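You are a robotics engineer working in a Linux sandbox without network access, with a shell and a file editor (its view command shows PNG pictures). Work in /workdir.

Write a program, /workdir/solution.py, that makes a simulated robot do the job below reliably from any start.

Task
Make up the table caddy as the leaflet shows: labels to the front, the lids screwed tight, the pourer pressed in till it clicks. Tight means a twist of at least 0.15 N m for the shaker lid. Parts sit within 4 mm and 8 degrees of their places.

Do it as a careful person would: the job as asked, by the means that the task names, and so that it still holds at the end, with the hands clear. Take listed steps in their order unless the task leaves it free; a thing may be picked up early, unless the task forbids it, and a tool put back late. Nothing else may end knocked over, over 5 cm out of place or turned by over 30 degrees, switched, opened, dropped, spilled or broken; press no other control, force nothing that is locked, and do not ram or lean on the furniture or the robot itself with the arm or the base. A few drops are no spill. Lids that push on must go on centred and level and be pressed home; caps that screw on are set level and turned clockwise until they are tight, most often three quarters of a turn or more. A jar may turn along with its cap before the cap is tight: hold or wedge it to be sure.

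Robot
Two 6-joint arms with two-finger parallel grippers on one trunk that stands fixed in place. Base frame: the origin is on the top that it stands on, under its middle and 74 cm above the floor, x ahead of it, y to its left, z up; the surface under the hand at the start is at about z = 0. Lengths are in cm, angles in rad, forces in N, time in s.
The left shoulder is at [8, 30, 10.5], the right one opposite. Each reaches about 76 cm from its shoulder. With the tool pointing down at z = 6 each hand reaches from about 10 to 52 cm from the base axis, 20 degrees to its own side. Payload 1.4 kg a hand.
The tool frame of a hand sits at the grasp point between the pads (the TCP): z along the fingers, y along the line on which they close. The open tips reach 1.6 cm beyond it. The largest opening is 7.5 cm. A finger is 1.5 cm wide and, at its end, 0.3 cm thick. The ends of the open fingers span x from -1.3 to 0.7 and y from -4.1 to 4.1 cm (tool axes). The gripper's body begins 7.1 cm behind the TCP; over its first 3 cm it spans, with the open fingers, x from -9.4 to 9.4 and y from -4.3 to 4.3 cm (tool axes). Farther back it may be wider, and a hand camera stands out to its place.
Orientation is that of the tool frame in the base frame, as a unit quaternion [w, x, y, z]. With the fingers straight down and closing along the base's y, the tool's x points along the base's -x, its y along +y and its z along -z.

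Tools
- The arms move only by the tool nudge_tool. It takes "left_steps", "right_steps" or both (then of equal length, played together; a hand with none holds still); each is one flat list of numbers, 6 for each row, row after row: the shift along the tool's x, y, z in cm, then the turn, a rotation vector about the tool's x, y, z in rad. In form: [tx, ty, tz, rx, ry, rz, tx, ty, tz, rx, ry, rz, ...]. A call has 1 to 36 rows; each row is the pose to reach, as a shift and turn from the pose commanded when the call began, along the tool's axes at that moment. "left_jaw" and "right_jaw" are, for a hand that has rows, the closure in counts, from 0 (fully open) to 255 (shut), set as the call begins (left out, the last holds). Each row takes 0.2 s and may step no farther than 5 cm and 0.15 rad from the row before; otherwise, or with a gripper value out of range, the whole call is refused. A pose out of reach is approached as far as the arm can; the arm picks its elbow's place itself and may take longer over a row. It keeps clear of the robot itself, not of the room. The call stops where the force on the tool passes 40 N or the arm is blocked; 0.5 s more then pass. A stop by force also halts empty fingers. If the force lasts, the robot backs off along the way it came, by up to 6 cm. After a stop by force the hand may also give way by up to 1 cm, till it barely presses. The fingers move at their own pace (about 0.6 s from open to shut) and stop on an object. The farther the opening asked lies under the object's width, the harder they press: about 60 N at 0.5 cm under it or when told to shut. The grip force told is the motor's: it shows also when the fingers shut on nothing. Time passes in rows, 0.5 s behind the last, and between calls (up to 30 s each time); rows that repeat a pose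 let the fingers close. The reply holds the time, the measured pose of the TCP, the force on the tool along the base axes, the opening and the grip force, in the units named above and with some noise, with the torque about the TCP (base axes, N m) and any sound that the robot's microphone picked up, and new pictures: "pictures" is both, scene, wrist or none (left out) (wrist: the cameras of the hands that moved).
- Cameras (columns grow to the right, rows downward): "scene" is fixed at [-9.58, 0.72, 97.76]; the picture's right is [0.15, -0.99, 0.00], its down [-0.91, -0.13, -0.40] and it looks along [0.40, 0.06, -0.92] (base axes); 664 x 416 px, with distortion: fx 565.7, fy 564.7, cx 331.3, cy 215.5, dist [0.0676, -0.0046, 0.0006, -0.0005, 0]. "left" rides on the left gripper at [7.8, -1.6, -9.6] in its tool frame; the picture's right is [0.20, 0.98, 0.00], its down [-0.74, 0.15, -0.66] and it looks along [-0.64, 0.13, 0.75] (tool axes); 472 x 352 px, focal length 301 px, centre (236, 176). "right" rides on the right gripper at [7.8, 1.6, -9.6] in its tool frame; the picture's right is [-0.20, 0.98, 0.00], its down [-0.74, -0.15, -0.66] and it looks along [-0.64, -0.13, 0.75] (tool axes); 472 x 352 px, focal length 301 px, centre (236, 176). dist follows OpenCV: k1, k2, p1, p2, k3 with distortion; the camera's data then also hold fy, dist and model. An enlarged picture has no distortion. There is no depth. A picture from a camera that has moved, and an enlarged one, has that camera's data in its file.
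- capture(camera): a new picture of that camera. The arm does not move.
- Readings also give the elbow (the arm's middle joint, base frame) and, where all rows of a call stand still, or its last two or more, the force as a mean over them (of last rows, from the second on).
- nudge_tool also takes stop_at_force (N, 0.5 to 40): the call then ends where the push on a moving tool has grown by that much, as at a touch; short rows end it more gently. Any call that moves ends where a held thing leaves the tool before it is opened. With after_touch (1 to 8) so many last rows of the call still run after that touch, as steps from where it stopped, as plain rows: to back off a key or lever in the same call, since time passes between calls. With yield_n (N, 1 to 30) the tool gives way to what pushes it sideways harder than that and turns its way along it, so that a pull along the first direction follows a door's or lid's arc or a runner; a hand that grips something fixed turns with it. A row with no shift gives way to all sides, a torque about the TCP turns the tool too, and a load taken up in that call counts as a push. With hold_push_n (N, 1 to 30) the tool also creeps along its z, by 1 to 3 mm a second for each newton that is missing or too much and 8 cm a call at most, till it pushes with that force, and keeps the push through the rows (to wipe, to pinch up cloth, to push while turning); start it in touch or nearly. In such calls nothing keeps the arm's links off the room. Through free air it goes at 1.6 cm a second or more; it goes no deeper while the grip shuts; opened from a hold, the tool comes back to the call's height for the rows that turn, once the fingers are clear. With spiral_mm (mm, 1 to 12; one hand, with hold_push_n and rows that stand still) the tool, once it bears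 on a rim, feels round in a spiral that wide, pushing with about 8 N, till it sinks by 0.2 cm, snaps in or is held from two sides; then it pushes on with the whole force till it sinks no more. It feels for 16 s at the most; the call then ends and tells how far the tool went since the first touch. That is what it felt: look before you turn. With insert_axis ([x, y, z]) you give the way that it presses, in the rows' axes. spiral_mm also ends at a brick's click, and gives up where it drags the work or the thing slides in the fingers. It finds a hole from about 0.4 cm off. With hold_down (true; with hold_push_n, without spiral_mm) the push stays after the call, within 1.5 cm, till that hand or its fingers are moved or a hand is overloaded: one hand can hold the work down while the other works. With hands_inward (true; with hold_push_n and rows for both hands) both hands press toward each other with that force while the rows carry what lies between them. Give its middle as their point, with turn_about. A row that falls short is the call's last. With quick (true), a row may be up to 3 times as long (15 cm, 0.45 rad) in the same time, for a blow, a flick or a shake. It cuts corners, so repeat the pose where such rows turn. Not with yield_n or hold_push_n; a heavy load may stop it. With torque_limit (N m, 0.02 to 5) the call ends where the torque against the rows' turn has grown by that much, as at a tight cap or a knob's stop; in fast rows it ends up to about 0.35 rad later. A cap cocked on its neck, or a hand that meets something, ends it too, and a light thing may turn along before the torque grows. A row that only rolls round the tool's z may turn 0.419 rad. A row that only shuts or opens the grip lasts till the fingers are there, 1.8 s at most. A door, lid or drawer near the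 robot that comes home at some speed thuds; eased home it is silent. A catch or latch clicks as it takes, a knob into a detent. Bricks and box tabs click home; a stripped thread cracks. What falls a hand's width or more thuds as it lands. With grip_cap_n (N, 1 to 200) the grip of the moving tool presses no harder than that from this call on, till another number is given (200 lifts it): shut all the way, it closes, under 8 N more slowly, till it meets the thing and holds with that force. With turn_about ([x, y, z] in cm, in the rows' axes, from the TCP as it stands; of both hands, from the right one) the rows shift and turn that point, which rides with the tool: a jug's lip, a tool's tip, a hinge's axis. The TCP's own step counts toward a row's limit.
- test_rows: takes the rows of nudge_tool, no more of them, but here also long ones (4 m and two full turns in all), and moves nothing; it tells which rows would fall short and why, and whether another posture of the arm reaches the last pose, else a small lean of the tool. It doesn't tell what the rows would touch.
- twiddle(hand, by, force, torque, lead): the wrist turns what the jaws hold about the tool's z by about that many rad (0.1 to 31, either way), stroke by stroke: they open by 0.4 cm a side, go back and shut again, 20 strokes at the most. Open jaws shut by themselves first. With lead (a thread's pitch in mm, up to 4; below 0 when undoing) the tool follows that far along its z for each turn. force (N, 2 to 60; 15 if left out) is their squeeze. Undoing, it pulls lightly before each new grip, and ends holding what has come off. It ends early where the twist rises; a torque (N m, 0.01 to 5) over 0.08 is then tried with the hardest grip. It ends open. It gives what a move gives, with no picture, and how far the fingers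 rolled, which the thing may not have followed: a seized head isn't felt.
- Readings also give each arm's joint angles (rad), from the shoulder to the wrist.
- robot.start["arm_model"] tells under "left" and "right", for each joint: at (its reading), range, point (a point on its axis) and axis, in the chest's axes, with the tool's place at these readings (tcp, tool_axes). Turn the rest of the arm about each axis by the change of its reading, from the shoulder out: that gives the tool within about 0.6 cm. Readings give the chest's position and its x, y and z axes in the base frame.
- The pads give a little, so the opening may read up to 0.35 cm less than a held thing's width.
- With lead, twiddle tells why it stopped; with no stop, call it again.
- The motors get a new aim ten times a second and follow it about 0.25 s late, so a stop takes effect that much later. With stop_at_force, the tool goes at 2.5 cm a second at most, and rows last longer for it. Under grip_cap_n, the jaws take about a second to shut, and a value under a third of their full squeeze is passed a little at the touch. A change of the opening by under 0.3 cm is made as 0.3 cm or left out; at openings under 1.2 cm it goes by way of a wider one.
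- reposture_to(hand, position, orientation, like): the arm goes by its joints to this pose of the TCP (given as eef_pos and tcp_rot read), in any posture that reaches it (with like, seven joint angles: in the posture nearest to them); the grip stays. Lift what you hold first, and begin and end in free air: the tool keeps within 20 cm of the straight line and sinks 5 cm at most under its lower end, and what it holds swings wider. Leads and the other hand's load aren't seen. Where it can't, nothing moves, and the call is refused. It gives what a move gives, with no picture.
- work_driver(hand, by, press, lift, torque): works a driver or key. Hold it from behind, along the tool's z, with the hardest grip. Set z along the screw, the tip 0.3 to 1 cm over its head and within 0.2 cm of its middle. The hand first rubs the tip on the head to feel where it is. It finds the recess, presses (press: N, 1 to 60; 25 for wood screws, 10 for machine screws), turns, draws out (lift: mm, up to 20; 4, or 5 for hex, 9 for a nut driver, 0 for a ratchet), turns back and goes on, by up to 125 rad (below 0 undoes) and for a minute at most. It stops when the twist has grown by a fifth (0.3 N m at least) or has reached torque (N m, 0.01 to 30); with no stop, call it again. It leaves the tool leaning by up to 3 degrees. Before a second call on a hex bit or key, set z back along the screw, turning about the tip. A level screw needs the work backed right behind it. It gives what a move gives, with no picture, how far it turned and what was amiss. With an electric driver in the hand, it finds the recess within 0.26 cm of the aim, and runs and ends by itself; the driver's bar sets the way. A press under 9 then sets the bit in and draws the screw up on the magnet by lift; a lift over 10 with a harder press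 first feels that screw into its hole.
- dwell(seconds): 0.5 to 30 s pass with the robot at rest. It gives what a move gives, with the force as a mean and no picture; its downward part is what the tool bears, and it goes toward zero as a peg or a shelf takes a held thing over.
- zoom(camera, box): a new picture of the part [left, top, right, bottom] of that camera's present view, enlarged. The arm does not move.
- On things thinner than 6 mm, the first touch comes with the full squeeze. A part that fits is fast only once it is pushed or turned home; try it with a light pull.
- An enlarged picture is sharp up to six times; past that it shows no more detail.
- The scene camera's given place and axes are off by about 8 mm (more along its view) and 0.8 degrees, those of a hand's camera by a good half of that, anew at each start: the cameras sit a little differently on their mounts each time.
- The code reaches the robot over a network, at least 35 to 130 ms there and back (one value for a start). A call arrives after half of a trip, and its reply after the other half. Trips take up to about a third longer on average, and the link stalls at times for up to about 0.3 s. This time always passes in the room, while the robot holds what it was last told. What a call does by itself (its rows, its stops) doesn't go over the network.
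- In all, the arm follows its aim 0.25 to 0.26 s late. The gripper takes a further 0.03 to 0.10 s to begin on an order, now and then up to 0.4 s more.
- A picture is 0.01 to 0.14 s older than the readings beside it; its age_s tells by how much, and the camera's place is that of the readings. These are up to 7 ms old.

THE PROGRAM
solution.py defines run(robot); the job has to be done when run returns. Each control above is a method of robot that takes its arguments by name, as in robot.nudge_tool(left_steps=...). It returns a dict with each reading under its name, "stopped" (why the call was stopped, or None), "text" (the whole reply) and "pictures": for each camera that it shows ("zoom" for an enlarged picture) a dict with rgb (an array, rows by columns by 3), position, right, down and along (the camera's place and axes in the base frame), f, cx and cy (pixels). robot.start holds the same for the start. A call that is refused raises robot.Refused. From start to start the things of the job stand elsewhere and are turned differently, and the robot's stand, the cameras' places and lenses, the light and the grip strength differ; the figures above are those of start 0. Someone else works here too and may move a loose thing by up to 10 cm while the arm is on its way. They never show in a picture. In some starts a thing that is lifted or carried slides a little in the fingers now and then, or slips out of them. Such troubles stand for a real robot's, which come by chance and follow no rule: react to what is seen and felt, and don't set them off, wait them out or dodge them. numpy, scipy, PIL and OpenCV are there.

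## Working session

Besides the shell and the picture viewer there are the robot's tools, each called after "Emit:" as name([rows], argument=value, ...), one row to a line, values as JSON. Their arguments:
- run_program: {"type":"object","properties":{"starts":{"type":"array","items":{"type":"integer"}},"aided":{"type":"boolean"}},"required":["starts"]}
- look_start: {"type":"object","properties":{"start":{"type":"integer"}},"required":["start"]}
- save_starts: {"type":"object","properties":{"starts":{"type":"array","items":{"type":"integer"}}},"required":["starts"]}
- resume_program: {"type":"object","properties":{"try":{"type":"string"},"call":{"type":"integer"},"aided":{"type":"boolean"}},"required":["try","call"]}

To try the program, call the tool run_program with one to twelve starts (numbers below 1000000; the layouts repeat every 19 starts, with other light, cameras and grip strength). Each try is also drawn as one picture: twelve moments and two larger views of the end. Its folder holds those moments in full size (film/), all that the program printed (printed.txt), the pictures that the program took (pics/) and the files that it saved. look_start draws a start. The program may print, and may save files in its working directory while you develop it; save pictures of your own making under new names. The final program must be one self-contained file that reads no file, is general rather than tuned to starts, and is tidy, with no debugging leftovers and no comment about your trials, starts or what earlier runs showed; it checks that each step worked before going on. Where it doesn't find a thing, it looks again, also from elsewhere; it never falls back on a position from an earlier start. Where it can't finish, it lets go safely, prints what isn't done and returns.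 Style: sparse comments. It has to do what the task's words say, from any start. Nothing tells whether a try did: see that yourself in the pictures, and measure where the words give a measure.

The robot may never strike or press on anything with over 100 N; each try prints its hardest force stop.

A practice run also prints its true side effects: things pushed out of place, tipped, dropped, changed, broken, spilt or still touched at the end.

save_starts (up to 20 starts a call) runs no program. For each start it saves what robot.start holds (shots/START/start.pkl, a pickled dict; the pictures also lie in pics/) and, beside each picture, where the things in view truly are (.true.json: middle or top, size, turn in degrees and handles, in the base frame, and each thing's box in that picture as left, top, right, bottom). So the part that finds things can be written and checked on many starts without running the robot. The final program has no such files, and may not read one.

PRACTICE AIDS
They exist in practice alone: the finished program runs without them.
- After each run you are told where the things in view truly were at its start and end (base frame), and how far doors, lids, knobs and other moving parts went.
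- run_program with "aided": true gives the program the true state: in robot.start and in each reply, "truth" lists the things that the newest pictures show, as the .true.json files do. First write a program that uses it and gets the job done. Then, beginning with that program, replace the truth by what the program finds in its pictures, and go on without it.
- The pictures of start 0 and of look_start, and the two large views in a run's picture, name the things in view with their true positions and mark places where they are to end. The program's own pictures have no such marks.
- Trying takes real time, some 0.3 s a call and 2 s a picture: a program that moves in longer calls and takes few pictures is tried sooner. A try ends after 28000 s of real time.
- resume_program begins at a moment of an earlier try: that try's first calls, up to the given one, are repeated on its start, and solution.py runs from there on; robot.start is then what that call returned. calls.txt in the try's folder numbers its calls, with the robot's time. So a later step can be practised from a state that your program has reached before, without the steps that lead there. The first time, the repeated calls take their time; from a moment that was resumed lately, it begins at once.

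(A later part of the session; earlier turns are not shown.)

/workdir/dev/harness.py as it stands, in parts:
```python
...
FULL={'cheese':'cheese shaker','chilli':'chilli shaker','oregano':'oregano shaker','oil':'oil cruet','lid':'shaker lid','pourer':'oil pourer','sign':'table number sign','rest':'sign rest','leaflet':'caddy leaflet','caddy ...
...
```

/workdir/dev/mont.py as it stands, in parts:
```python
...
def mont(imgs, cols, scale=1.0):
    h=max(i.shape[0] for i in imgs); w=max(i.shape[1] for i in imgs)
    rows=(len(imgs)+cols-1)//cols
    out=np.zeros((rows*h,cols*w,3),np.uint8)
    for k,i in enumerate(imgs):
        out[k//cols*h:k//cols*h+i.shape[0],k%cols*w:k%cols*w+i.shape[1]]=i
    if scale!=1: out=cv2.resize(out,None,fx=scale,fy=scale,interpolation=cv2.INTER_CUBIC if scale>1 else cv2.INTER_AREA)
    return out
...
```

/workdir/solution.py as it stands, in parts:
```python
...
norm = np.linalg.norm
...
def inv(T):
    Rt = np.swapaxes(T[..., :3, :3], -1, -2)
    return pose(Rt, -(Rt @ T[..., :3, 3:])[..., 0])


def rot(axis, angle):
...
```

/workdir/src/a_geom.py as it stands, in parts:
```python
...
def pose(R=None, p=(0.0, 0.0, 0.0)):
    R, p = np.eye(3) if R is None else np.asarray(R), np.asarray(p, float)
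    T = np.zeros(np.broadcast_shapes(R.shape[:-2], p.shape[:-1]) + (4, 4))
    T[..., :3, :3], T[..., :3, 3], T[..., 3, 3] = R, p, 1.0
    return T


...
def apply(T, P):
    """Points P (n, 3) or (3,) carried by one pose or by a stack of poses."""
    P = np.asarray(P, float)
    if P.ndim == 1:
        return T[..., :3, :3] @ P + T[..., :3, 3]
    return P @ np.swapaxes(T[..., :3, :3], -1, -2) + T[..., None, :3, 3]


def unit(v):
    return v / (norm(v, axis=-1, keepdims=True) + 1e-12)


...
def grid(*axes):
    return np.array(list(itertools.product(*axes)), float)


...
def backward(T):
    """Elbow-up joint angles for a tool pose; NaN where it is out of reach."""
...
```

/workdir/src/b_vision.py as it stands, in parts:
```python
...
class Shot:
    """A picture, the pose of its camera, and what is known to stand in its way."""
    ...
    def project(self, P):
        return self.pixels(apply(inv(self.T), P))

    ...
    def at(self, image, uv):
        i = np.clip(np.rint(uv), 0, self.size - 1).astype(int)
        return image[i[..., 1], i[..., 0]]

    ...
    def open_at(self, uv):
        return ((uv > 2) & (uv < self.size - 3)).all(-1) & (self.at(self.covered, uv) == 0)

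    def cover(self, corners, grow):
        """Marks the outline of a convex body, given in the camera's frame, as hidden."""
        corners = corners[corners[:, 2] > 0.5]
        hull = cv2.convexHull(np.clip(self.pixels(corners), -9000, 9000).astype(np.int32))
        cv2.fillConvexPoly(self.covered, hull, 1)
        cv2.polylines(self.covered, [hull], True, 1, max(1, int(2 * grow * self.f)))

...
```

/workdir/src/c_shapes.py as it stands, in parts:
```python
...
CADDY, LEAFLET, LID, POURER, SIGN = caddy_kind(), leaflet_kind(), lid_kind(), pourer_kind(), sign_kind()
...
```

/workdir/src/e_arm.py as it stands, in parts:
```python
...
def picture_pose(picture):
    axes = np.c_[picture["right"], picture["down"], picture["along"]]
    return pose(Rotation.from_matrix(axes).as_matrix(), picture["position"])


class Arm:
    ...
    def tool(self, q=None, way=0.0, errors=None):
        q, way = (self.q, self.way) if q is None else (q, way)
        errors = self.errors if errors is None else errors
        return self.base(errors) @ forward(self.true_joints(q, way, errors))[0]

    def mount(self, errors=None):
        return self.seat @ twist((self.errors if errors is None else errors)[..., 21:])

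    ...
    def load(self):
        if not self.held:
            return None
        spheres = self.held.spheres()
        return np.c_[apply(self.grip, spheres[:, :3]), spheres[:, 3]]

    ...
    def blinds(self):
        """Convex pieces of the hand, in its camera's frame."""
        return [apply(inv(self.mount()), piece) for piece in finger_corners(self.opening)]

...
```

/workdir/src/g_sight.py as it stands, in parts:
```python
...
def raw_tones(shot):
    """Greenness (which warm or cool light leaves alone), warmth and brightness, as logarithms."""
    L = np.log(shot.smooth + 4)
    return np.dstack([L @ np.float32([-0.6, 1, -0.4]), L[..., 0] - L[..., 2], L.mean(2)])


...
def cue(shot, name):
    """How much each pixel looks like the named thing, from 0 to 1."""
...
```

Emit:
run_program(starts=[43,44,45,46], aided=true)

```text
start 43: the program ran to its end; ended at 1839 s after 761 calls; force stops 0; side effects: none; picture: runs/030_start43/film.png
truly, at the start (base frame, cm): cheese shaker middle [44.3, 18.2, 4.9], turned 5.0 degrees; chilli shaker middle [42.8, 31.9, 4.9], turned 84.0 degrees; oregano shaker middle [47.8, -21.9, 4.9], turned 103.0 degrees; oil cruet middle [45.6, -30.9, 7.1], turned -15.0 degrees; table number sign middle [36.1, -29.2, 8.4], turned -87.0 degrees; shaker lid middle [30.2, 21.9, 1.7], turned -93.0 degrees; shaker lid middle [31.2, 35.6, 1.6], turned -113.0 degrees; shaker lid middle [28.3, -25.2, 1.7], turned -87.0 degrees; oil pourer middle [29.5, -31.0, 2.0], turned 57.0 degrees; sign rest middle [36.1, -29.2, 2.6], turned -87.0 degrees; grey parts board middle [36.6, -29.2, 1.1], turned -87.0 degrees; white parts board middle [36.4, 25.7, 0.4], turned -93.0 degrees; table caddy middle [37.7, -2.0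, 2.5], turned -90.0 degrees; napkin middle [36.2, -57.1, 1.6], its own corners [[40.2, -60.3, 0.1], [35.0, -66.2, 1.6], [25.8, -54.1, 0.1], [46.0, -44.5, 0.1]], 34% lying open; caddy leaflet middle [61.8, -2.2, 13.3], turned -90.0 degrees
truly, at the end (base frame, cm): cheese shaker middle [24.6, -1.4, 4.1], turned -32.0 degrees; chilli shaker middle [35.2, 3.8, 6.1], turned -107.0 degrees; oregano shaker middle [36.4, -5.8, 5.1], turned -90.0 degrees; oil cruet middle [45.6, -30.9, 7.1], turned -15.0 degrees; table number sign middle [36.1, -29.2, 8.4], turned -87.0 degrees; shaker lid middle [24.6, -1.4, 7.9], turned 58.0 degrees; shaker lid middle [32.6, 6.3, 7.2], turned -129.0 degrees; shaker lid middle [36.3, -14.8, 3.2], turned -67.0 degrees; napkin middle [36.2, -57.1, 1.6], its own corners [[40.2, -60.3, 0.1], [35.0, -66.2, 1.6], [25.8, -54.1, 0.1], [46.0, -44.5, 0.1]], 34% lying open; grey parts board middle [36.6, -29.2, 1.1], turned -87.0 degrees; white parts board middle [36.4, 25.7, 0.4], turned -93.0 degrees
setback: the left arm was stopped on its way: injected
setback: the right arm was stopped on its way: injected
setback: the right arm was stopped on its way: injected
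setback: the lid is not to be found
setback: the right arm was stopped on its way: blocked
setback: the right arm was stopped on its way: blocked
setback: no arm can bring the lid to its place
setback: no arm can bring the lid to its place
setback: no arm can bring the lid to its place
setback: no arm can bring the lid to its place
not done: lid tight on the oregano shaker; cruet in its pocket; pourer pressed in; sign in its slot
calls 762 cpu 279 MB 487

start 44: the program ran to its end; ended at 5189 s after 1942 calls; force stops 0; side effects: caddy rest tipped; picture: runs/030_start44/film.png
truly, at the start (base frame, cm): cheese shaker middle [42.7, 20.1, 4.9], turned -135.0 degrees; chilli shaker middle [32.4, 24.4, 4.9], turned 120.0 degrees; oregano shaker middle [50.9, -28.1, 2.3], turned 12.0 degrees; oil cruet middle [42.3, -46.7, 2.3], turned -159.0 degrees; table number sign middle [31.1, -29.4, 8.4], turned -82.0 degrees; shaker lid middle [25.7, 21.8, 1.7], turned -90.0 degrees; shaker lid middle [27.2, 33.8, 1.7], turned -75.0 degrees; shaker lid middle [22.9, -25.4, 1.7], turned -86.0 degrees; oil pourer middle [24.1, -34.4, 4.1], turned -86.0 degrees; sign rest middle [30.8, -29.5, 2.6], turned -82.0 degrees; white parts board middle [31.7, 26.0, 0.4], turned -90.0 degrees; grey parts board middle [31.2, -29.3, 1.1], turned -86.0 degrees; table caddy middle [32.7, -2.0, 2.5], turned -90.0 degrees; napkin middle [31.2, -57.1, 1.6], its own corners [[35.2, -60.3, 0.1], [30.0, -66.2, 1.7], [20.8, -54.1, 0.1], [41.0, -44.4, 0.0]], 34% lying open; caddy leaflet middle [58.2, -2.0, 13.3], turned -90.0 degrees
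truly, at the end (base frame, cm): cheese shaker middle [31.1, 9.6, 5.1], turned -92.0 degrees; oregano shaker middle [31.2, -6.2, 5.1], turned -90.0 degrees; oil cruet middle [42.3, -46.7, 2.3], turned -159.0 degrees; table number sign middle [18.4, -31.1, 1.4], turned -85.0 degrees; shaker lid middle [24.2, 16.0, 1.4], turned -77.0 degrees; shaker lid middle [31.1, 9.6, 8.9], turned 124.0 degrees; shaker lid middle [22.9, -25.4, 1.7], turned -86.0 degrees; oil pourer middle [24.1, -34.4, 4.1], turned -86.0 degrees; sign rest middle [24.4, -30.5, 2.4], turned -85.0 degrees; napkin middle [31.2, -57.1, 1.6], its own corners [[35.2, -60.3, 0.1], [30.0, -66.2, 1.7], [20.8, -54.1, 0.1], [41.0, -44.4, 0.0]], 34% lying open; grey parts board middle [31.2, -29.3, 1.1], turned -86.0 degrees; white parts board middle [31.7, 26.0, 0.4], turned -90.0 degrees
setback: the sign is not to be found
setback: the sign is not to be found
setback: the sign is not to be found
setback: the sign is not to be found
setback: the sign is not to be found
setback: the left arm was stopped on its way: injected
setback: no arm can bring the chilli to its place
setback: no arm can bring the chilli to its place
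setback: the chilli cannot be made out
setback: the chilli cannot be made out
setback: the right arm was stopped on its way: injected
setback: the left arm was stopped on its way: injected
setback: the lid is not to be found
setback: the lid is not to be found
setback: the left arm was stopped on its way: injected
setback: the lid cannot be made out
setback: the lid cannot be made out
setback: the lid cannot be made out
setback: the lid cannot be made out
setback: the lid cannot be made out
setback: the lid cannot be made out
setback: the lid cannot be made out
setback: the lid cannot be made out
not done: lid tight on the chilli shaker; lid tight on the oregano shaker; cruet in its pocket; pourer pressed in; sign in its slot
calls 1943 cpu 870 MB 633

start 45: the program ran to its end; ended at 3217 s after 1290 calls; force stops 0; side effects: none; picture: runs/030_start45/film.png
truly, at the start (base frame, cm): cheese shaker middle [38.0, 21.1, 4.9], turned 85.0 degrees; chilli shaker middle [48.2, 33.2, 4.9], turned -173.0 degrees; oregano shaker middle [44.8, -22.6, 4.9], turned -175.0 degrees; oil cruet middle [57.9, -42.3, 2.3], turned -22.0 degrees; table number sign middle [36.6, -30.8, 8.4], turned -93.0 degrees; shaker lid middle [29.9, 21.4, 1.7], turned -94.0 degrees; shaker lid middle [30.4, 29.8, 1.7], turned -94.0 degrees; shaker lid middle [29.4, -25.9, 1.7], turned -93.0 degrees; oil pourer middle [29.4, -35.0, 4.1], turned -93.0 degrees; sign rest middle [36.6, -30.8, 2.6], turned -93.0 degrees; grey parts board middle [37.1, -30.8, 1.1], turned -93.0 degrees; white parts board middle [36.1, 25.2, 0.4], turned -94.0 degrees; napkin middle [36.2, -57.1, 1.6], its own corners [[40.2, -60.3, 0.1], [35.0, -66.2, 1.6], [25.8, -54.1, 0.1], [46.0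, -44.5, 0.1]], 34% lying open; table caddy middle [37.7, -2.0, 2.5], turned -90.0 degrees; caddy leaflet middle [63.0, 2.5, 13.3], turned -90.0 degrees
truly, at the end (base frame, cm): cheese shaker middle [27.5, 9.5, 3.0], turned -57.0 degrees; chilli shaker middle [36.4, 1.8, 5.1], turned -89.0 degrees; oregano shaker middle [36.3, -5.9, 5.1], turned -90.0 degrees; oil cruet middle [57.9, -42.3, 2.3], turned -22.0 degrees; shaker lid middle [35.9, 15.8, 1.7], turned 63.0 degrees; shaker lid middle [24.3, 7.4, 3.0], turned 123.0 degrees; napkin middle [36.2, -57.1, 1.6], its own corners [[40.2, -60.3, 0.1], [35.0, -66.2, 1.6], [25.8, -54.1, 0.1], [46.0, -44.5, 0.1]], 34% lying open; grey parts board middle [37.1, -30.8, 1.1], turned -93.0 degrees; white parts board middle [36.1, 25.2, 0.4], turned -94.0 degrees
setback: the right arm was stopped on its way: injected
setback: the left arm was stopped on its way: injected
setback: the lid is not to be found
setback: the lid is not to be found
setback: the lid is not to be found
setback: the lid is not to be found
setback: the right arm was stopped on its way: injected
setback: the lid could not be brought over its place
setback: the lid is not to be found
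setback: the lid is not to be found
setback: the lid is not to be found
setback: the lid is not to be found
setback: the lid is not to be found
setback: the lid is not to be found
not done: lid tight on the chilli shaker; lid tight on the oregano shaker; cruet in its pocket; pourer pressed in; sign in its slot
calls 1291 cpu 359 MB 514

start 46: the program ran to its end; ended at 2915 s after 1219 calls; force stops 0; side effects: none; picture: runs/030_start46/film.png
truly, at the start (base frame, cm): cheese shaker middle [40.9, 29.7, 4.9], turned -36.0 degrees; chilli shaker middle [41.6, 41.7, 4.9], turned 47.0 degrees; oregano shaker middle [38.7, -12.3, 4.9], turned -107.0 degrees; oil cruet middle [41.4, -26.8, 7.1], turned 155.0 degrees; table number sign middle [31.8, -19.4, 8.4], turned -90.0 degrees; shaker lid middle [32.3, 32.0, 1.7], turned 134.0 degrees; shaker lid middle [30.7, 40.2, 1.7], turned -90.0 degrees; shaker lid middle [25.0, -13.8, 1.7], turned -77.0 degrees; oil pourer middle [24.8, -23.9, 4.1], turned -90.0 degrees; white parts board middle [36.7, 36.0, 0.4], turned -90.0 degrees; sign rest middle [31.8, -19.4, 2.6], turned -90.0 degrees; grey parts board middle [32.3, -19.4, 1.1], turned -90.0 degrees; napkin middle [36.2, -47.1, 1.6], its own corners [[40.2, -50.3, 0.1], [35.0, -56.2, 1.6], [25.8, -44.1, 0.1], [46.0, -34.5, 0.1]], 34% lying open; table caddy middle [37.7, 8.0, 2.5], turned -90.0 degrees; caddy leaflet middle [57.1, 1.6, 13.3], turned -90.0 degrees; breadbox middle [20.7, 28.0, -20.0], turned -90.0 degrees
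truly, at the end (base frame, cm): cheese shaker middle [36.3, 19.6, 5.1], turned -92.0 degrees; chilli shaker middle [36.2, 11.9, 5.1], turned -90.0 degrees; oregano shaker middle [36.4, 4.2, 5.1], turned -91.0 degrees; oil cruet middle [36.4, -3.6, 7.3], turned -90.0 degrees; table number sign middle [47.8, -2.0, 5.2], turned -90.0 degrees; shaker lid middle [36.3, 19.6, 8.9], turned -137.0 degrees; shaker lid middle [36.4, 4.2, 8.9], turned -47.0 degrees; shaker lid middle [36.2, 11.9, 8.9], turned 98.0 degrees; oil pourer middle [36.4, -3.6, 15.4], turned 98.0 degrees; napkin middle [36.2, -47.1, 1.6], its own corners [[40.2, -50.3, 0.1], [35.0, -56.2, 1.6], [25.8, -44.1, 0.1], [46.0, -34.5, 0.1]], 34% lying open; white parts board middle [36.7, 36.0, 0.4], turned -90.0 degrees; sign rest middle [31.8, -19.3, 2.6], turned -89.0 degrees; grey parts board middle [32.3, -19.4, 1.1], turned -89.0 degrees
setback: the left arm was stopped on its way: injected
setback: the right arm was stopped on its way: injected
setback: the right arm was stopped on its way: injected
setback: the left arm was stopped on its way: injected
setback: the sign is not to be found
setback: the sign is not to be found
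setback: the sign is not to be found
setback: the sign is not to be found
setback: the sign is not to be found
setback: the sign is not to be found
setback: the sign is not to be found
not done: sign in its slot
calls 1220 cpu 337 MB 479
```

View /workdir/runs/030_start44/film.png

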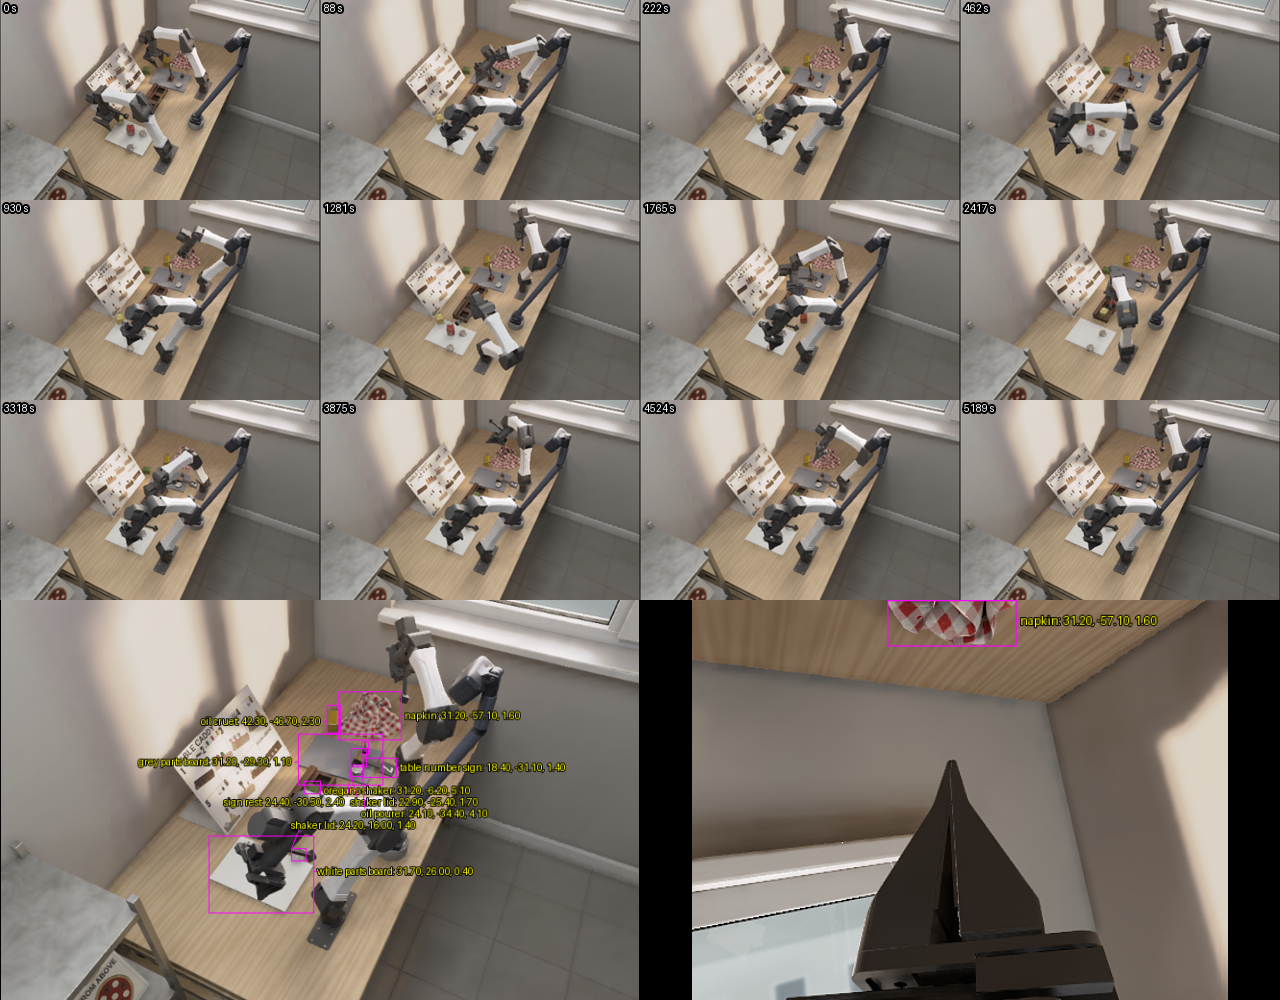

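```bash
cd /workdir && export OMP_NUM_THREADS=1 && head -40 runs/030_start44/lines.txt | cut -c1-200; python - <<'E'
import pickle,numpy as np
np.set_printoptions(precision=2,suppress=True,linewidth=200)
L=pickle.load(open('runs/030_start44/log.pkl','rb'))
last=None
for i,(n,k,r) in enumerate(L[:60]):
    t=[t for t in r.get('truth') or [] if 'number sign' in t['name']]
    print(i,n,r.get('right_eef_pos'),r.get('right_force'),r.get('heard'),r.get('stopped'),t and (t[0]['centre'],t[0]['tilt']))
E
```

```text
48    seek oil 0.79 0.61 318 0.85 [ 40. -41.   2.]
48    seek oregano 0.71 0.52 668 0.82 [ 47. -29.   2.] 0.60 0.44 732 0.67 [ 55. -27.   2.]
50    measure oregano 1 0.65 0.47 151 0.87 #0 BAD oregano d[-0.34  0.57 -0.02] t90/90 y0
52    measure oregano 2 0.68 0.50 300 0.79 #1 oregano d[-0.06 -0.06 -0.02] t90/90 y0
52    seek chilli 0.83 0.67 498 0.72 [32. 24.  1.]
52    seek cheese 0.83 0.61 748 0.91 [43. 20.  1.]
52    seek lid 0.90 0.73 223 0.89 [27. 34.  1.]
52    seek lid 0.84 0.75 242 0.54 [26. 22.  1.] 0.44 0.35 177 0.50 [ 25. -35.   2.]
52    seek lid 0.78 0.68 243 0.55 [ 23. -26.   1.] 0.44 0.35 177 0.50 [ 25. -35.   2.]
52    seek sign 0.68 0.85 20 0.76 [ 15. -21.  10.] 0.61 0.57 89 0.48 [23.  9. 12.]
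54    measure sign 1 0.24 0.28 99 0.00 #2 BAD sign d[-13.5   -2.87  -0.82] t0/3 y-29
57    measure sign 1 0.36 0.43 82 0.00 #3 BAD sign d[-14.4   46.77  -0.82] t0/3 y-7
68    seek sign 0.71 0.79 24 0.88 [26. 66. 12.] 0.63 0.60 36 0.84 [39. 54. 12.]
71    measure sign 1 0.23 0.26 101 0.00 #4 BAD sign d[-5.68 88.65  3.35] t89/3 y4
73    measure sign 1 0.33 0.40 63 0.00 #5 BAD sign d[-9.75 83.11  4.31] t91/3 y22
84    seek sign 0.71 0.79 24 0.88 [26. 66. 12.] 0.63 0.60 36 0.84 [39. 54. 12.]
87    measure sign 1 0.22 0.25 101 0.00 #6 BAD sign d[-5.46 88.34  3.8 ] t92/3 y22
89    measure sign 1 0.32 0.40 61 0.00 #7 BAD sign d[-9.39 82.57  4.89] t88/3 y-26
100   seek:1494 < take_stock:1476 < wake:1402 < persist:2168
snap trouble101 call 100 MB 535
154    seek oil 0.81 0.62 592 0.83 [ 40. -41.   2.]
154    seek oregano 0.73 0.53 683 0.84 [ 47. -29.   2.] 0.56 0.41 774 0.60 [ 55. -27.   2.]
156    measure oregano 1 0.65 0.48 150 0.87 #8 BAD oregano d[-0.33  0.32 -0.02] t90/90 y0
158    measure oregano 2 0.67 0.50 300 0.78 #9 oregano d[-0.08 -0.16 -0.02] t90/90 y0
158    seek chilli 0.79 0.65 664 0.64 [32. 24.  1.]
158    seek cheese 0.85 0.63 688 0.92 [43. 20.  1.]
158    seek lid 0.88 0.70 224 0.88 [27. 34.  1.]
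158    seek lid 0.87 0.75 284 0.63 [26. 22.  1.]
158    seek lid 0.80 0.72 215 0.50 [ 23. -26.   1.] 0.47 0.36 284 0.52 [ 23. -34.   2.]
158    seek sign 0.61 0.58 85 0.46 [23.  9. 12.] 0.60 0.66 31 0.63 [25. 23. 13.]
161    measure sign 1 0.34 0.40 82 0.00 #10 BAD sign d[-14.54  47.2   -0.82] t0/3 y-9
163    measure sign 1 0.26 0.30 82 0.00 #11 BAD sign d[-18.58  45.72   2.58] t90/3 y-30
174    seek sign 0.64 0.52 67 0.86 [28. 64. 14.] 0.61 0.48 75 0.84 [40. 46. 12.]
177    measure sign 1 0.42 0.42 83 0.25 #12 BAD sign d[ 1.07 83.27  5.27] t94/3 y39
179    measure sign 1 0.49 0.47 84 0.36 #13 BAD sign d[ 3.8  87.85  3.55] t92/3 y-37
181    measure sign 2 0.54 0.46 197 0.46 #14 BAD sign d[ 7.55 89.76 -0.82] t0/3 y-10
183    measure sign 3 0.47 0.42 299 0.28 #15 BAD sign d[ 7.18 89.91 -0.82] t0/3 y-10
194    seek sign 0.64 0.52 67 0.86 [28. 64. 14.] 0.61 0.48 75 0.84 [40. 46. 12.]
197    measure sign 1 0.42 0.42 81 0.25 #16 BAD sign d[ 2.22 83.58  4.66] t89/3 y44
199    measure sign 1 0.47 0.43 90 0.41 #17 BAD sign d[ 4.8  87.44  4.63] t90/3 y-6
0 start [39.85, -29.66, 12.11] [0.0, 0.1, -0.4] None None ([31.1, -29.4, 8.4], 3)
1 nudge_tool [39.86, -29.63, 12.11] [-0.3, -0.5, 0.2] None None ([31.1, -29.4, 8.4], 3)
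2 nudge_tool [39.86, -29.64, 12.11] [0.1, -0.5, 0.5] None None ([31.1, -29.4, 8.4], 3)
3 nudge_tool [40.0, -29.55, 25.37] [-2.6, 0.6, -2.5] None None ([31.1, -29.4, 8.4], 3)
4 nudge_tool [39.96, -29.65, 25.5] [0.6, -0.4, -0.7] None None ([31.1, -29.4, 8.4], 3)
5 nudge_tool [39.96, -29.65, 25.51] [-0.1, -0.3, -0.5] None None ([31.1, -29.4, 8.4], 3)
6 nudge_tool [18.59, -45.59, 29.48] [1.6, -0.3, 1.0] None None ([31.1, -29.4, 8.4], 3)
7 nudge_tool [18.49, -45.63, 29.52] [0.2, 0.5, -0.2] None None ([31.1, -29.4, 8.4], 3)
8 capture None None None None ([31.1, -29.4, 8.4], 3)
9 capture None None None None ([31.1, -29.4, 8.4], 3)
10 nudge_tool [18.49, -45.64, 29.52] [-0.3, -0.7, -0.4] None None ([31.1, -29.4, 8.4], 3)
11 capture None None None None ([31.1, -29.4, 8.4], 3)
12 nudge_tool [18.48, -45.64, 29.52] [2.0, -0.9, -0.2] None None ([31.1, -29.4, 8.4], 3)
13 capture None None None None ([31.1, -29.4, 8.4], 3)
14 nudge_tool [18.48, -45.64, 29.52] [0.5, -1.0, -0.3] None None ([31.1, -29.4, 8.4], 3)
15 capture None None None None ([31.1, -29.4, 8.4], 3)
16 nudge_tool [18.48, -45.64, 29.52] [0.1, 0.4, 0.5] None None ([31.1, -29.4, 8.4], 3)
17 capture None None None None ([31.1, -29.4, 8.4], 3)
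18 nudge_tool [18.47, -45.64, 29.52] [0.1, 0.4, 0.1] None None ([31.1, -29.4, 8.4], 3)
19 capture None None None None ([31.1, -29.4, 8.4], 3)
20 nudge_tool [18.47, -45.64, 29.52] [0.3, -0.2, 0.7] None None ([31.1, -29.4, 8.4], 3)
21 nudge_tool [18.47, -45.64, 29.52] [0.2, 0.2, 0.1] None None ([31.1, -29.4, 8.4], 3)
22 capture None None None None ([31.1, -29.4, 8.4], 3)
23 nudge_tool [18.47, -45.64, 29.51] [-0.3, -0.4, -0.1] None None ([31.1, -29.4, 8.4], 3)
24 capture None None None None ([31.1, -29.4, 8.4], 3)
25 nudge_tool [18.47, -45.64, 29.51] [-0.5, 0.3, 0.3] None None ([31.1, -29.4, 8.4], 3)
26 capture None None None None ([31.1, -29.4, 8.4], 3)
27 nudge_tool [18.47, -45.64, 29.51] [-0.5, -0.4, -0.2] None None ([31.1, -29.4, 8.4], 3)
28 capture None None None None ([31.1, -29.4, 8.4], 3)
29 nudge_tool [18.47, -45.64, 29.51] [0.5, -0.9, 0.5] None None ([31.1, -29.4, 8.4], 3)
30 nudge_tool [34.61, 5.86, 24.03] [-0.1, -2.3, -1.1] None None ([31.1, -29.4, 8.4], 3)
31 capture None None None None ([31.1, -29.4, 8.4], 3)
32 nudge_tool [30.41, -19.16, 25.21] [0.5, -0.2, 0.9] None None ([31.1, -29.4, 8.4], 3)
33 capture None None None None ([31.1, -29.4, 8.4], 3)
34 nudge_tool [32.3, -15.71, 25.83] [1.2, -0.4, 1.0] None None ([31.1, -29.4, 8.4], 3)
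35 capture None None None None ([31.1, -29.4, 8.4], 3)
36 nudge_tool [42.21, -9.34, 25.08] [-1.0, -0.3, -0.8] None None ([31.1, -29.4, 8.4], 3)
37 capture None None None None ([31.1, -29.4, 8.4], 3)
38 nudge_tool [27.14, -2.48, 23.83] [1.9, 0.4, 1.0] None None ([31.1, -29.4, 8.4], 3)
39 capture None None None None ([31.1, -29.4, 8.4], 3)
40 nudge_tool [27.23, -2.51, 23.86] [0.4, 1.3, 0.0] None None ([31.1, -29.4, 8.4], 3)
41 nudge_tool [33.19, -36.75, 26.79] [-0.8, -0.3, -0.8] None None ([31.1, -29.4, 8.4], 3)
42 capture None None None None ([31.1, -29.4, 8.4], 3)
43 nudge_tool [24.94, -36.38, 24.63] [-0.4, -0.1, 0.0] None None ([31.1, -29.4, 8.4], 3)
44 capture None None None None ([31.1, -29.4, 8.4], 3)
45 nudge_tool [20.94, -31.64, 21.55] [-1.0, 0.4, -0.3] None None ([31.1, -29.4, 8.4], 3)
46 capture None None None None ([31.1, -29.4, 8.4], 3)
47 nudge_tool [36.47, -30.21, 23.2] [-1.3, 1.7, -1.2] None None ([31.1, -29.4, 8.4], 3)
48 capture None None None None ([31.1, -29.4, 8.4], 3)
49 nudge_tool [42.46, -17.98, 21.73] [-0.1, 0.0, -0.1] None None ([31.1, -29.4, 8.4], 3)
50 zoom None None None None ([31.1, -29.4, 8.4], 3)
51 nudge_tool [49.04, -38.9, 22.26] [0.7, 0.2, 1.0] None None ([31.1, -29.4, 8.4], 3)
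52 zoom None None None None ([31.1, -29.4, 8.4], 3)
53 nudge_tool [22.47, -25.79, 24.14] [-0.2, 0.5, 0.8] None None ([31.1, -29.4, 8.4], 3)
54 zoom None None None None ([31.1, -29.4, 8.4], 3)
55 nudge_tool [18.36, -45.53, 29.43] [0.2, 0.3, 0.2] None None ([31.1, -29.4, 8.4], 3)
56 nudge_tool [18.34, -45.54, 29.44] [0.5, 0.2, -1.2] None None ([31.1, -29.4, 8.4], 3)
57 zoom None None None None ([31.1, -29.4, 8.4], 3)
58 nudge_tool [18.34, -45.54, 29.44] [-0.5, 0.3, -0.3] None None ([31.1, -29.4, 8.4], 3)
59 nudge_tool [18.35, -45.54, 29.45] [0.2, -0.7, 0.1] None None ([31.1, -29.4, 8.4], 3)
```

```bash
cd /workdir && export OMP_NUM_THREADS=1 && ls runs/030_start44/pics | head -30; cat dev/off.py dev/common.py; cat dev/mont.py
```

```text
000_left.json
000_left.png
000_right.json
000_right.png
000_scene.json
000_scene.png
011_left.json
011_left.png
012_left.json
012_left.png
015_left.json
015_left.png
017_left.json
017_left.png
020_left.json
020_left.png
023_left.json
023_left.png
025_left.json
025_left.png
029_left.json
029_left.png
032_left.json
032_left.png
034_left.json
034_left.png
036_left.json
036_left.png
041_right.json
041_right.png
# offline state: b=load(run,snap,call)
from common import *
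from k_job import *
import builtins; builtins.say=lambda *a,**k:None; builtins.versus=lambda t:''
src=open('/workdir/dev/harness.py').read(); exec(src[:src.index('_run=run')].replace('def say','def _say'))
class R:
    Refused=RuntimeError
def load(run,snap,call=-1):
    r=R(); r.start=[x[2] for x in pickle.load(open(f'/workdir/runs/{run}/log.pkl','rb'))[:call+1 or None] if 'left_opening' in x[2]][-1]; return restore(Job,r,f'/workdir/runs/{snap}.pkl')
import sys,pickle,glob,time; sys.path[:0]=['/workdir/src','/workdir/dev']
from c_shapes import *
from mont import mont
np.set_printoptions(precision=2,suppress=True,linewidth=200)
RUNS=sorted(glob.glob('/workdir/runs/00[67]_start*'),key=lambda s:int(s.split('start')[1]))
def quat(q): return Rotation.from_quat([q[1],q[2],q[3],q[0]]).as_matrix()
def read_pose(r,h): return pose(quat(r[h+'_tcp_rot']),r[h+'_eef_pos'])
def cam_pose(p): return pose(Rotation.from_matrix(np.c_[p['right'],p['down'],p['along']]).as_matrix(),p['position'])
def draw(shot,items,sc=1,im=None):
    if im is None: im=cv2.resize(shot.rgb[:,:,::-1],None,fx=sc,fy=sc,interpolation=cv2.INTER_CUBIC)
    for shape,T,*col in items:
        i=shape.seen(apply(inv(T),shot.eye)); P=apply(T,shape.P[i]); uv=shot.project(P); ok=shot.open_at(uv)&(apply(inv(shot.T),P)[:,2]>1)
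        for p in uv[ok]: cv2.circle(im,tuple(np.round(((p+.5)*sc-.5)*16).astype(int).tolist()),10,col[0] if col else (255,0,255),-1,cv2.LINE_AA,4)
    return im
import sys, cv2, numpy as np
def mont(imgs, cols, scale=1.0):
    h=max(i.shape[0] for i in imgs); w=max(i.shape[1] for i in imgs)
    rows=(len(imgs)+cols-1)//cols
    out=np.zeros((rows*h,cols*w,3),np.uint8)
    for k,i in enumerate(imgs):
        out[k//cols*h:k//cols*h+i.shape[0],k%cols*w:k%cols*w+i.shape[1]]=i
    if scale!=1: out=cv2.resize(out,None,fx=scale,fy=scale,interpolation=cv2.INTER_CUBIC if scale>1 else cv2.INTER_AREA)
    return out
if __name__=='__main__':
    out,cols,scale=sys.argv[1],int(sys.argv[2]),float(sys.argv[3])
    imgs=[]
    for f in sys.argv[4:]:
        i=cv2.imread(f); cv2.putText(i,f.split('/')[-3][-12:]+' '+f.split('/')[-1][:-4] if f.count('/')>1 else f,(3,12),0,0.4,(0,0,255),1); imgs.append(i)
    cv2.imwrite(out,mont(imgs,cols,scale))
```

```bash
cd /workdir && export OMP_NUM_THREADS=1 && cat runs/030_start44/pics/041_right.json; echo; cat > dev/surv.py <<'E'
# offline survey shots of a run: b,truth=survey_of(run)
from off import *
import json,os
def survey_of(run):
    d=f'/workdir/runs/{run}'; L=pickle.load(open(d+'/log.pkl','rb'))
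    snaps=sorted(glob.glob(d+'/snap_*.pkl'),key=lambda f:pickle.load(open(f,'rb'))['n'])
    b=load(run,run+'/'+os.path.basename(snaps[0])[:-4],0)
    first=int(next(l for l in open(d+'/lines.txt') if ' seek ' in l).split()[0])
    files=sorted((f for f in glob.glob(d+'/pics/*.png') if not os.path.basename(f).startswith('000')),key=lambda f:int(os.path.basename(f).split('_')[0]))
    calls=[(i,k) for i,(n,k,r) in enumerate(L) if n in('capture','zoom')]
    b.shots=[]
    for (i,k),f in zip(calls,files):
        if i>first: break
        j=json.load(open(f[:-3]+'json')); arm=b.arms[k['camera']=='right']; assert k['camera'] in f
        pic=dict(j,rgb=cv2.imread(f)[:,:,::-1].copy()); s=Shot(pic,None); s.arm,s.way=arm,np.zeros(6); arm.opening=0
        s.q=backward(inv(arm.foot)@picture_pose(pic)@inv(arm.seat)); s.T=arm.tool(s.q,s.way)@arm.mount()
        for piece in arm.blinds(): s.cover(piece,0.05)
        b.shots.append(s)
    truth=[]
    for n,k,r in L[:first+1]:
        for t in r.get('truth') or []:
            if 'size' in t and not any(t['name']==u['name'] and norm(np.subtract(t['centre'],u['centre']))<2 for u in truth): truth.append(t)
    return b,truth
E
cat > /tmp/t1.py <<'E'
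import sys; sys.path.insert(0,'/workdir/dev')
from surv import *
b,truth=survey_of('030_start44')
print(len(b.shots),[a.tint for a in b.arms])
ims=[]
for s in b.shots[-5:]:
    ims+=[s.rgb[:,:,::-1],cv2.cvtColor(np.uint8(255*np.float32(cue(s,'sign'))),cv2.COLOR_GRAY2BGR)]
cv2.imwrite('/workdir/v/a.png',mont(ims,4,0.8))
E
python /tmp/t1.py
```

```text
{"position": [26.87, 11.62, 32.08], "right": [0.7908, 0.3332, 0.5134], "down": [-0.0387, -0.81, 0.5852], "along": [0.6109, -0.4826, -0.6277], "f": 300.9, "cx": 236.0, "cy": 176.0, "age_s": 0.026}
20 [array([-0.03,  0.33,  4.68], dtype=float32), array([-0.01,  0.16,  5.15], dtype=float32)]
```

View /workdir/v/a.png

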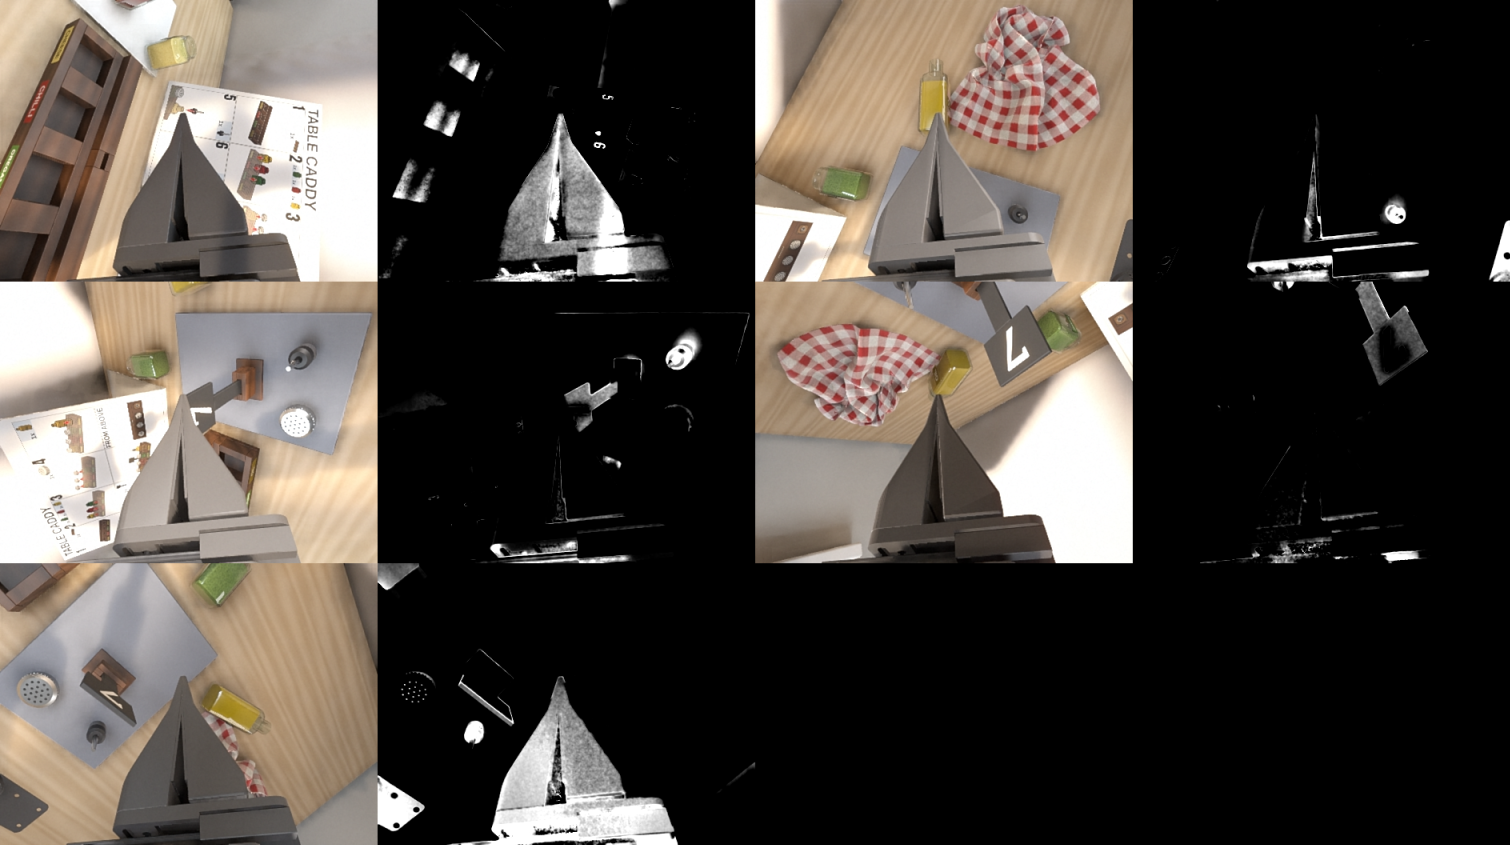

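```bash
cd /workdir && export OMP_NUM_THREADS=1 && ls runs | tr '\n' ' ' && cat > dev/col4.py <<'E'
from surv import *
def truth_T(t,kind):
    R=rot(2,np.radians(t['yaw']+90)); return pose(R,np.array(t['centre'])-R@kind.middle)
out={}
for d in sorted(glob.glob('/workdir/runs/0[123]*')):
    run=d.split('/')[-1]
    try: b,truth=survey_of(run)
    except Exception as e: continue
    if len(b.shots)<10: continue
    row=[]
    for name,kind,pts in (('sign',SIGN,grid([0],[-2.2,-1.6,1.6,2.2],np.arange(9.5,13.7,.5))),('pourer',POURER,grid([-.4,0,.4],[-.4,0,.4],[1.8,2.2])),('caddy',CADDY,grid([3,4],np.arange(-14,15,2),[4.6]))):
        t=next((t for t in truth if t['name'].endswith(FULL[name])),None)
        if not t or t['tilt']>20: continue
        P=apply(truth_T(t,kind),pts)
        for s in b.shots:
            uv=s.project(P); ok=s.open_at(uv)&(apply(inv(s.T),P)[:,2]>3)
            w=unit(s.eye-P.mean(0))
            if ok.mean()<.5 or norm(s.eye-P.mean(0))>45 or (name=='sign' and abs(w[0])<.25): continue
            tones=raw_tones(s)-s.arm.tint; med=np.median(tones[s.covered==0][::7],0)
            v=np.median(s.at(tones,uv[ok]),0); out.setdefault(name,[]).append((run,s.arm.side,*v,v[2]-med[2],float(np.median(s.at(cue(s,name if name!='caddy' else 'sign'),uv[ok]))),*s.arm.tint))
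pickle.dump(out,open('/workdir/v/col4.pkl','wb'))
for name,rows in out.items():
    A=np.array([r[2:] for r in rows]); print(name,len(rows),len({r[0] for r in rows}))
    for p in (0,1,5,25,50,75,95,99,100): print('  ',p,np.percentile(A,p,0))
for run in sorted({r[0] for r in out['sign']}):
    A=np.array([r[2:] for r in out['sign'] if r[0]==run]); print(run,len(A),np.median(A,0),'cue mean %.2f'%A[:,4].mean())
E
python dev/col4.py
```

```text
002_start1 003_start14 004_start0 004_start4 005_start14 006_start13 006_start18 007_start0 007_start1 007_start10 007_start11 007_start12 007_start15 007_start17 007_start3 007_start5 007_start6 007_start7 007_start9 008_start4 009_start4 010_start4 011_start11 011_start18 012_start12 012_start13 012_start15 012_start7 013_start4 014_start4 015_start4 016_start4 017_start4 018_start4 019_start4 020_start4 021_start4 022_start20 022_start21 023_start20 023_start22 023_start24 023_start26 024_start21 024_start24 024_start30 024_start31 025_start21 026_start21 027_start25 027_start27 027_start28 027_start29 027_start32 027_start34 028_start28 028_start33 028_start35 028_start36 029_start33 029_start37 029_start38 029_start42 030_start43 030_start44 030_start45 030_start46 sign 57 26
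   0 [-0.02 -0.23 -1.67 -1.5   0.   -0.03  0.06  4.76]
   1 [-0.02 -0.22 -1.57 -1.45  0.13 -0.03  0.07  4.77]
   5 [-0.02 -0.22 -1.41 -1.24  0.55 -0.03  0.08  4.78]
   25 [-0.01 -0.17 -1.19 -1.07  0.97 -0.01  0.13  4.92]
   50 [-0.01 -0.15 -1.11 -0.98  1.    0.    0.22  4.96]
   75 [-0.   -0.09 -1.01 -0.8   1.    0.01  0.28  4.98]
   95 [ 0.   -0.05 -0.69 -0.45  1.    0.02  0.31  5.05]
   99 [ 0.01 -0.03 -0.55 -0.42  1.    0.02  0.34  5.15]
   100 [ 0.01 -0.02 -0.54 -0.39  1.    0.02  0.39  5.15]
pourer 57 20
   0 [-0.02 -0.29 -1.17 -0.97  0.   -0.03  0.08  4.76]
   1 [-0.02 -0.29 -1.08 -0.95  0.05 -0.03  0.08  4.76]
   5 [-0.01 -0.28 -0.94 -0.92  0.41 -0.03  0.08  4.76]
   25 [-0.01 -0.24 -0.78 -0.69  0.92 -0.01  0.2   4.9 ]
   50 [-0.01 -0.2  -0.72 -0.62  1.    0.01  0.22  4.94]
   75 [-0.   -0.18 -0.64 -0.54  1.    0.01  0.26  4.99]
   95 [ 0.   -0.13 -0.51 -0.42  1.    0.01  0.29  5.06]
   99 [ 0.   -0.06 -0.42 -0.17  1.    0.02  0.39  5.15]
   100 [ 0.   -0.02 -0.42 -0.05  1.    0.02  0.39  5.15]
caddy 273 27
   0 [-0.09 -0.04 -0.8  -0.85  0.   -0.03  0.04  4.56]
   1 [-0.08  0.   -0.72 -0.72  0.   -0.03  0.04  4.56]
   5 [-0.08  0.06 -0.67 -0.65  0.   -0.03  0.07  4.77]
   25 [-0.07  0.13 -0.57 -0.57  0.   -0.01  0.13  4.87]
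   50 [-0.07  0.19 -0.51 -0.49  0.    0.    0.21  4.94]
   75 [-0.06  0.25 -0.43 -0.41  0.    0.01  0.27  4.97]
   95 [-0.05  0.33 -0.31 -0.28  0.    0.02  0.31  5.06]
   99 [-0.05  0.38 -0.21 -0.11  0.    0.02  0.39  5.15]
   100 [-0.04  0.42 -0.16  0.01  0.02  0.02  0.39  5.15]
022_start20 2 [-0.01 -0.08 -1.46 -1.31  0.97  0.01  0.22  4.97] cue mean 0.97
022_start21 2 [ 0.   -0.21 -0.91 -0.8   1.    0.01  0.17  4.92] cue mean 1.00
023_start20 3 [-0.   -0.08 -1.41 -1.26  0.84  0.01  0.22  4.99] cue mean 0.90
023_start22 2 [ 0.   -0.14 -1.06 -0.86  1.    0.01  0.25  4.97] cue mean 1.00
023_start24 3 [-0.01 -0.18 -0.95 -0.79  1.   -0.03  0.31  4.96] cue mean 0.89
023_start26 3 [ 0.   -0.15 -1.01 -0.8   1.    0.    0.27  4.94] cue mean 0.95
024_start21 2 [ 0.   -0.21 -0.94 -0.83  1.    0.01  0.17  4.92] cue mean 1.00
024_start24 4 [-0.01 -0.17 -1.01 -0.83  1.   -0.03  0.3   4.97] cue mean 0.92
024_start30 2 [-0.   -0.08 -1.14 -1.04  0.97  0.02  0.08  5.  ] cue mean 0.97
024_start31 1 [-0.01 -0.19 -1.1  -1.13  1.    0.    0.26  4.94] cue mean 1.00
027_start25 3 [-0.01 -0.22 -0.99 -0.84  1.    0.01  0.23  4.87] cue mean 1.00
027_start27 1 [-0.01 -0.11 -1.07 -0.91  1.   -0.03  0.08  5.06] cue mean 1.00
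027_start29 1 [-0.02 -0.11 -1.11 -0.96  1.   -0.03  0.39  4.78] cue mean 1.00
027_start32 1 [ 0.   -0.14 -1.07 -1.01  1.    0.01  0.3   4.85] cue mean 1.00
027_start34 2 [-0.01 -0.16 -1.15 -0.82  1.    0.01  0.31  4.94] cue mean 1.00
028_start28 1 [-0.01 -0.2  -1.17 -0.99  1.   -0.02  0.27  4.87] cue mean 1.00
028_start33 3 [-0.01 -0.08 -1.24 -1.04  0.93  0.01  0.09  4.94] cue mean 0.92
028_start35 1 [-0.01 -0.16 -1.28 -1.03  1.   -0.    0.29  4.76] cue mean 1.00
028_start36 4 [-0.01 -0.15 -1.19 -0.99  1.   -0.02  0.2   4.98] cue mean 1.00
029_start33 3 [-0.   -0.11 -1.15 -1.03  1.    0.01  0.12  4.96] cue mean 0.95
029_start37 1 [-0.   -0.18 -1.01 -0.74  1.   -0.01  0.28  4.95] cue mean 1.00
029_start42 2 [-0.01 -0.06 -1.03 -0.83  0.6  -0.    0.19  5.03] cue mean 0.60
030_start43 3 [-0.01 -0.15 -1.2  -1.16  1.   -0.01  0.11  4.98] cue mean 1.00
030_start44 2 [-0.01 -0.07 -0.55 -0.42  0.14 -0.01  0.16  5.15] cue mean 0.14
030_start45 3 [-0.01 -0.14 -1.11 -1.08  1.   -0.01  0.28  5.02] cue mean 1.00
030_start46 2 [ 0.   -0.05 -1.13 -1.02  0.7   0.01  0.23  4.79] cue mean 0.70
```

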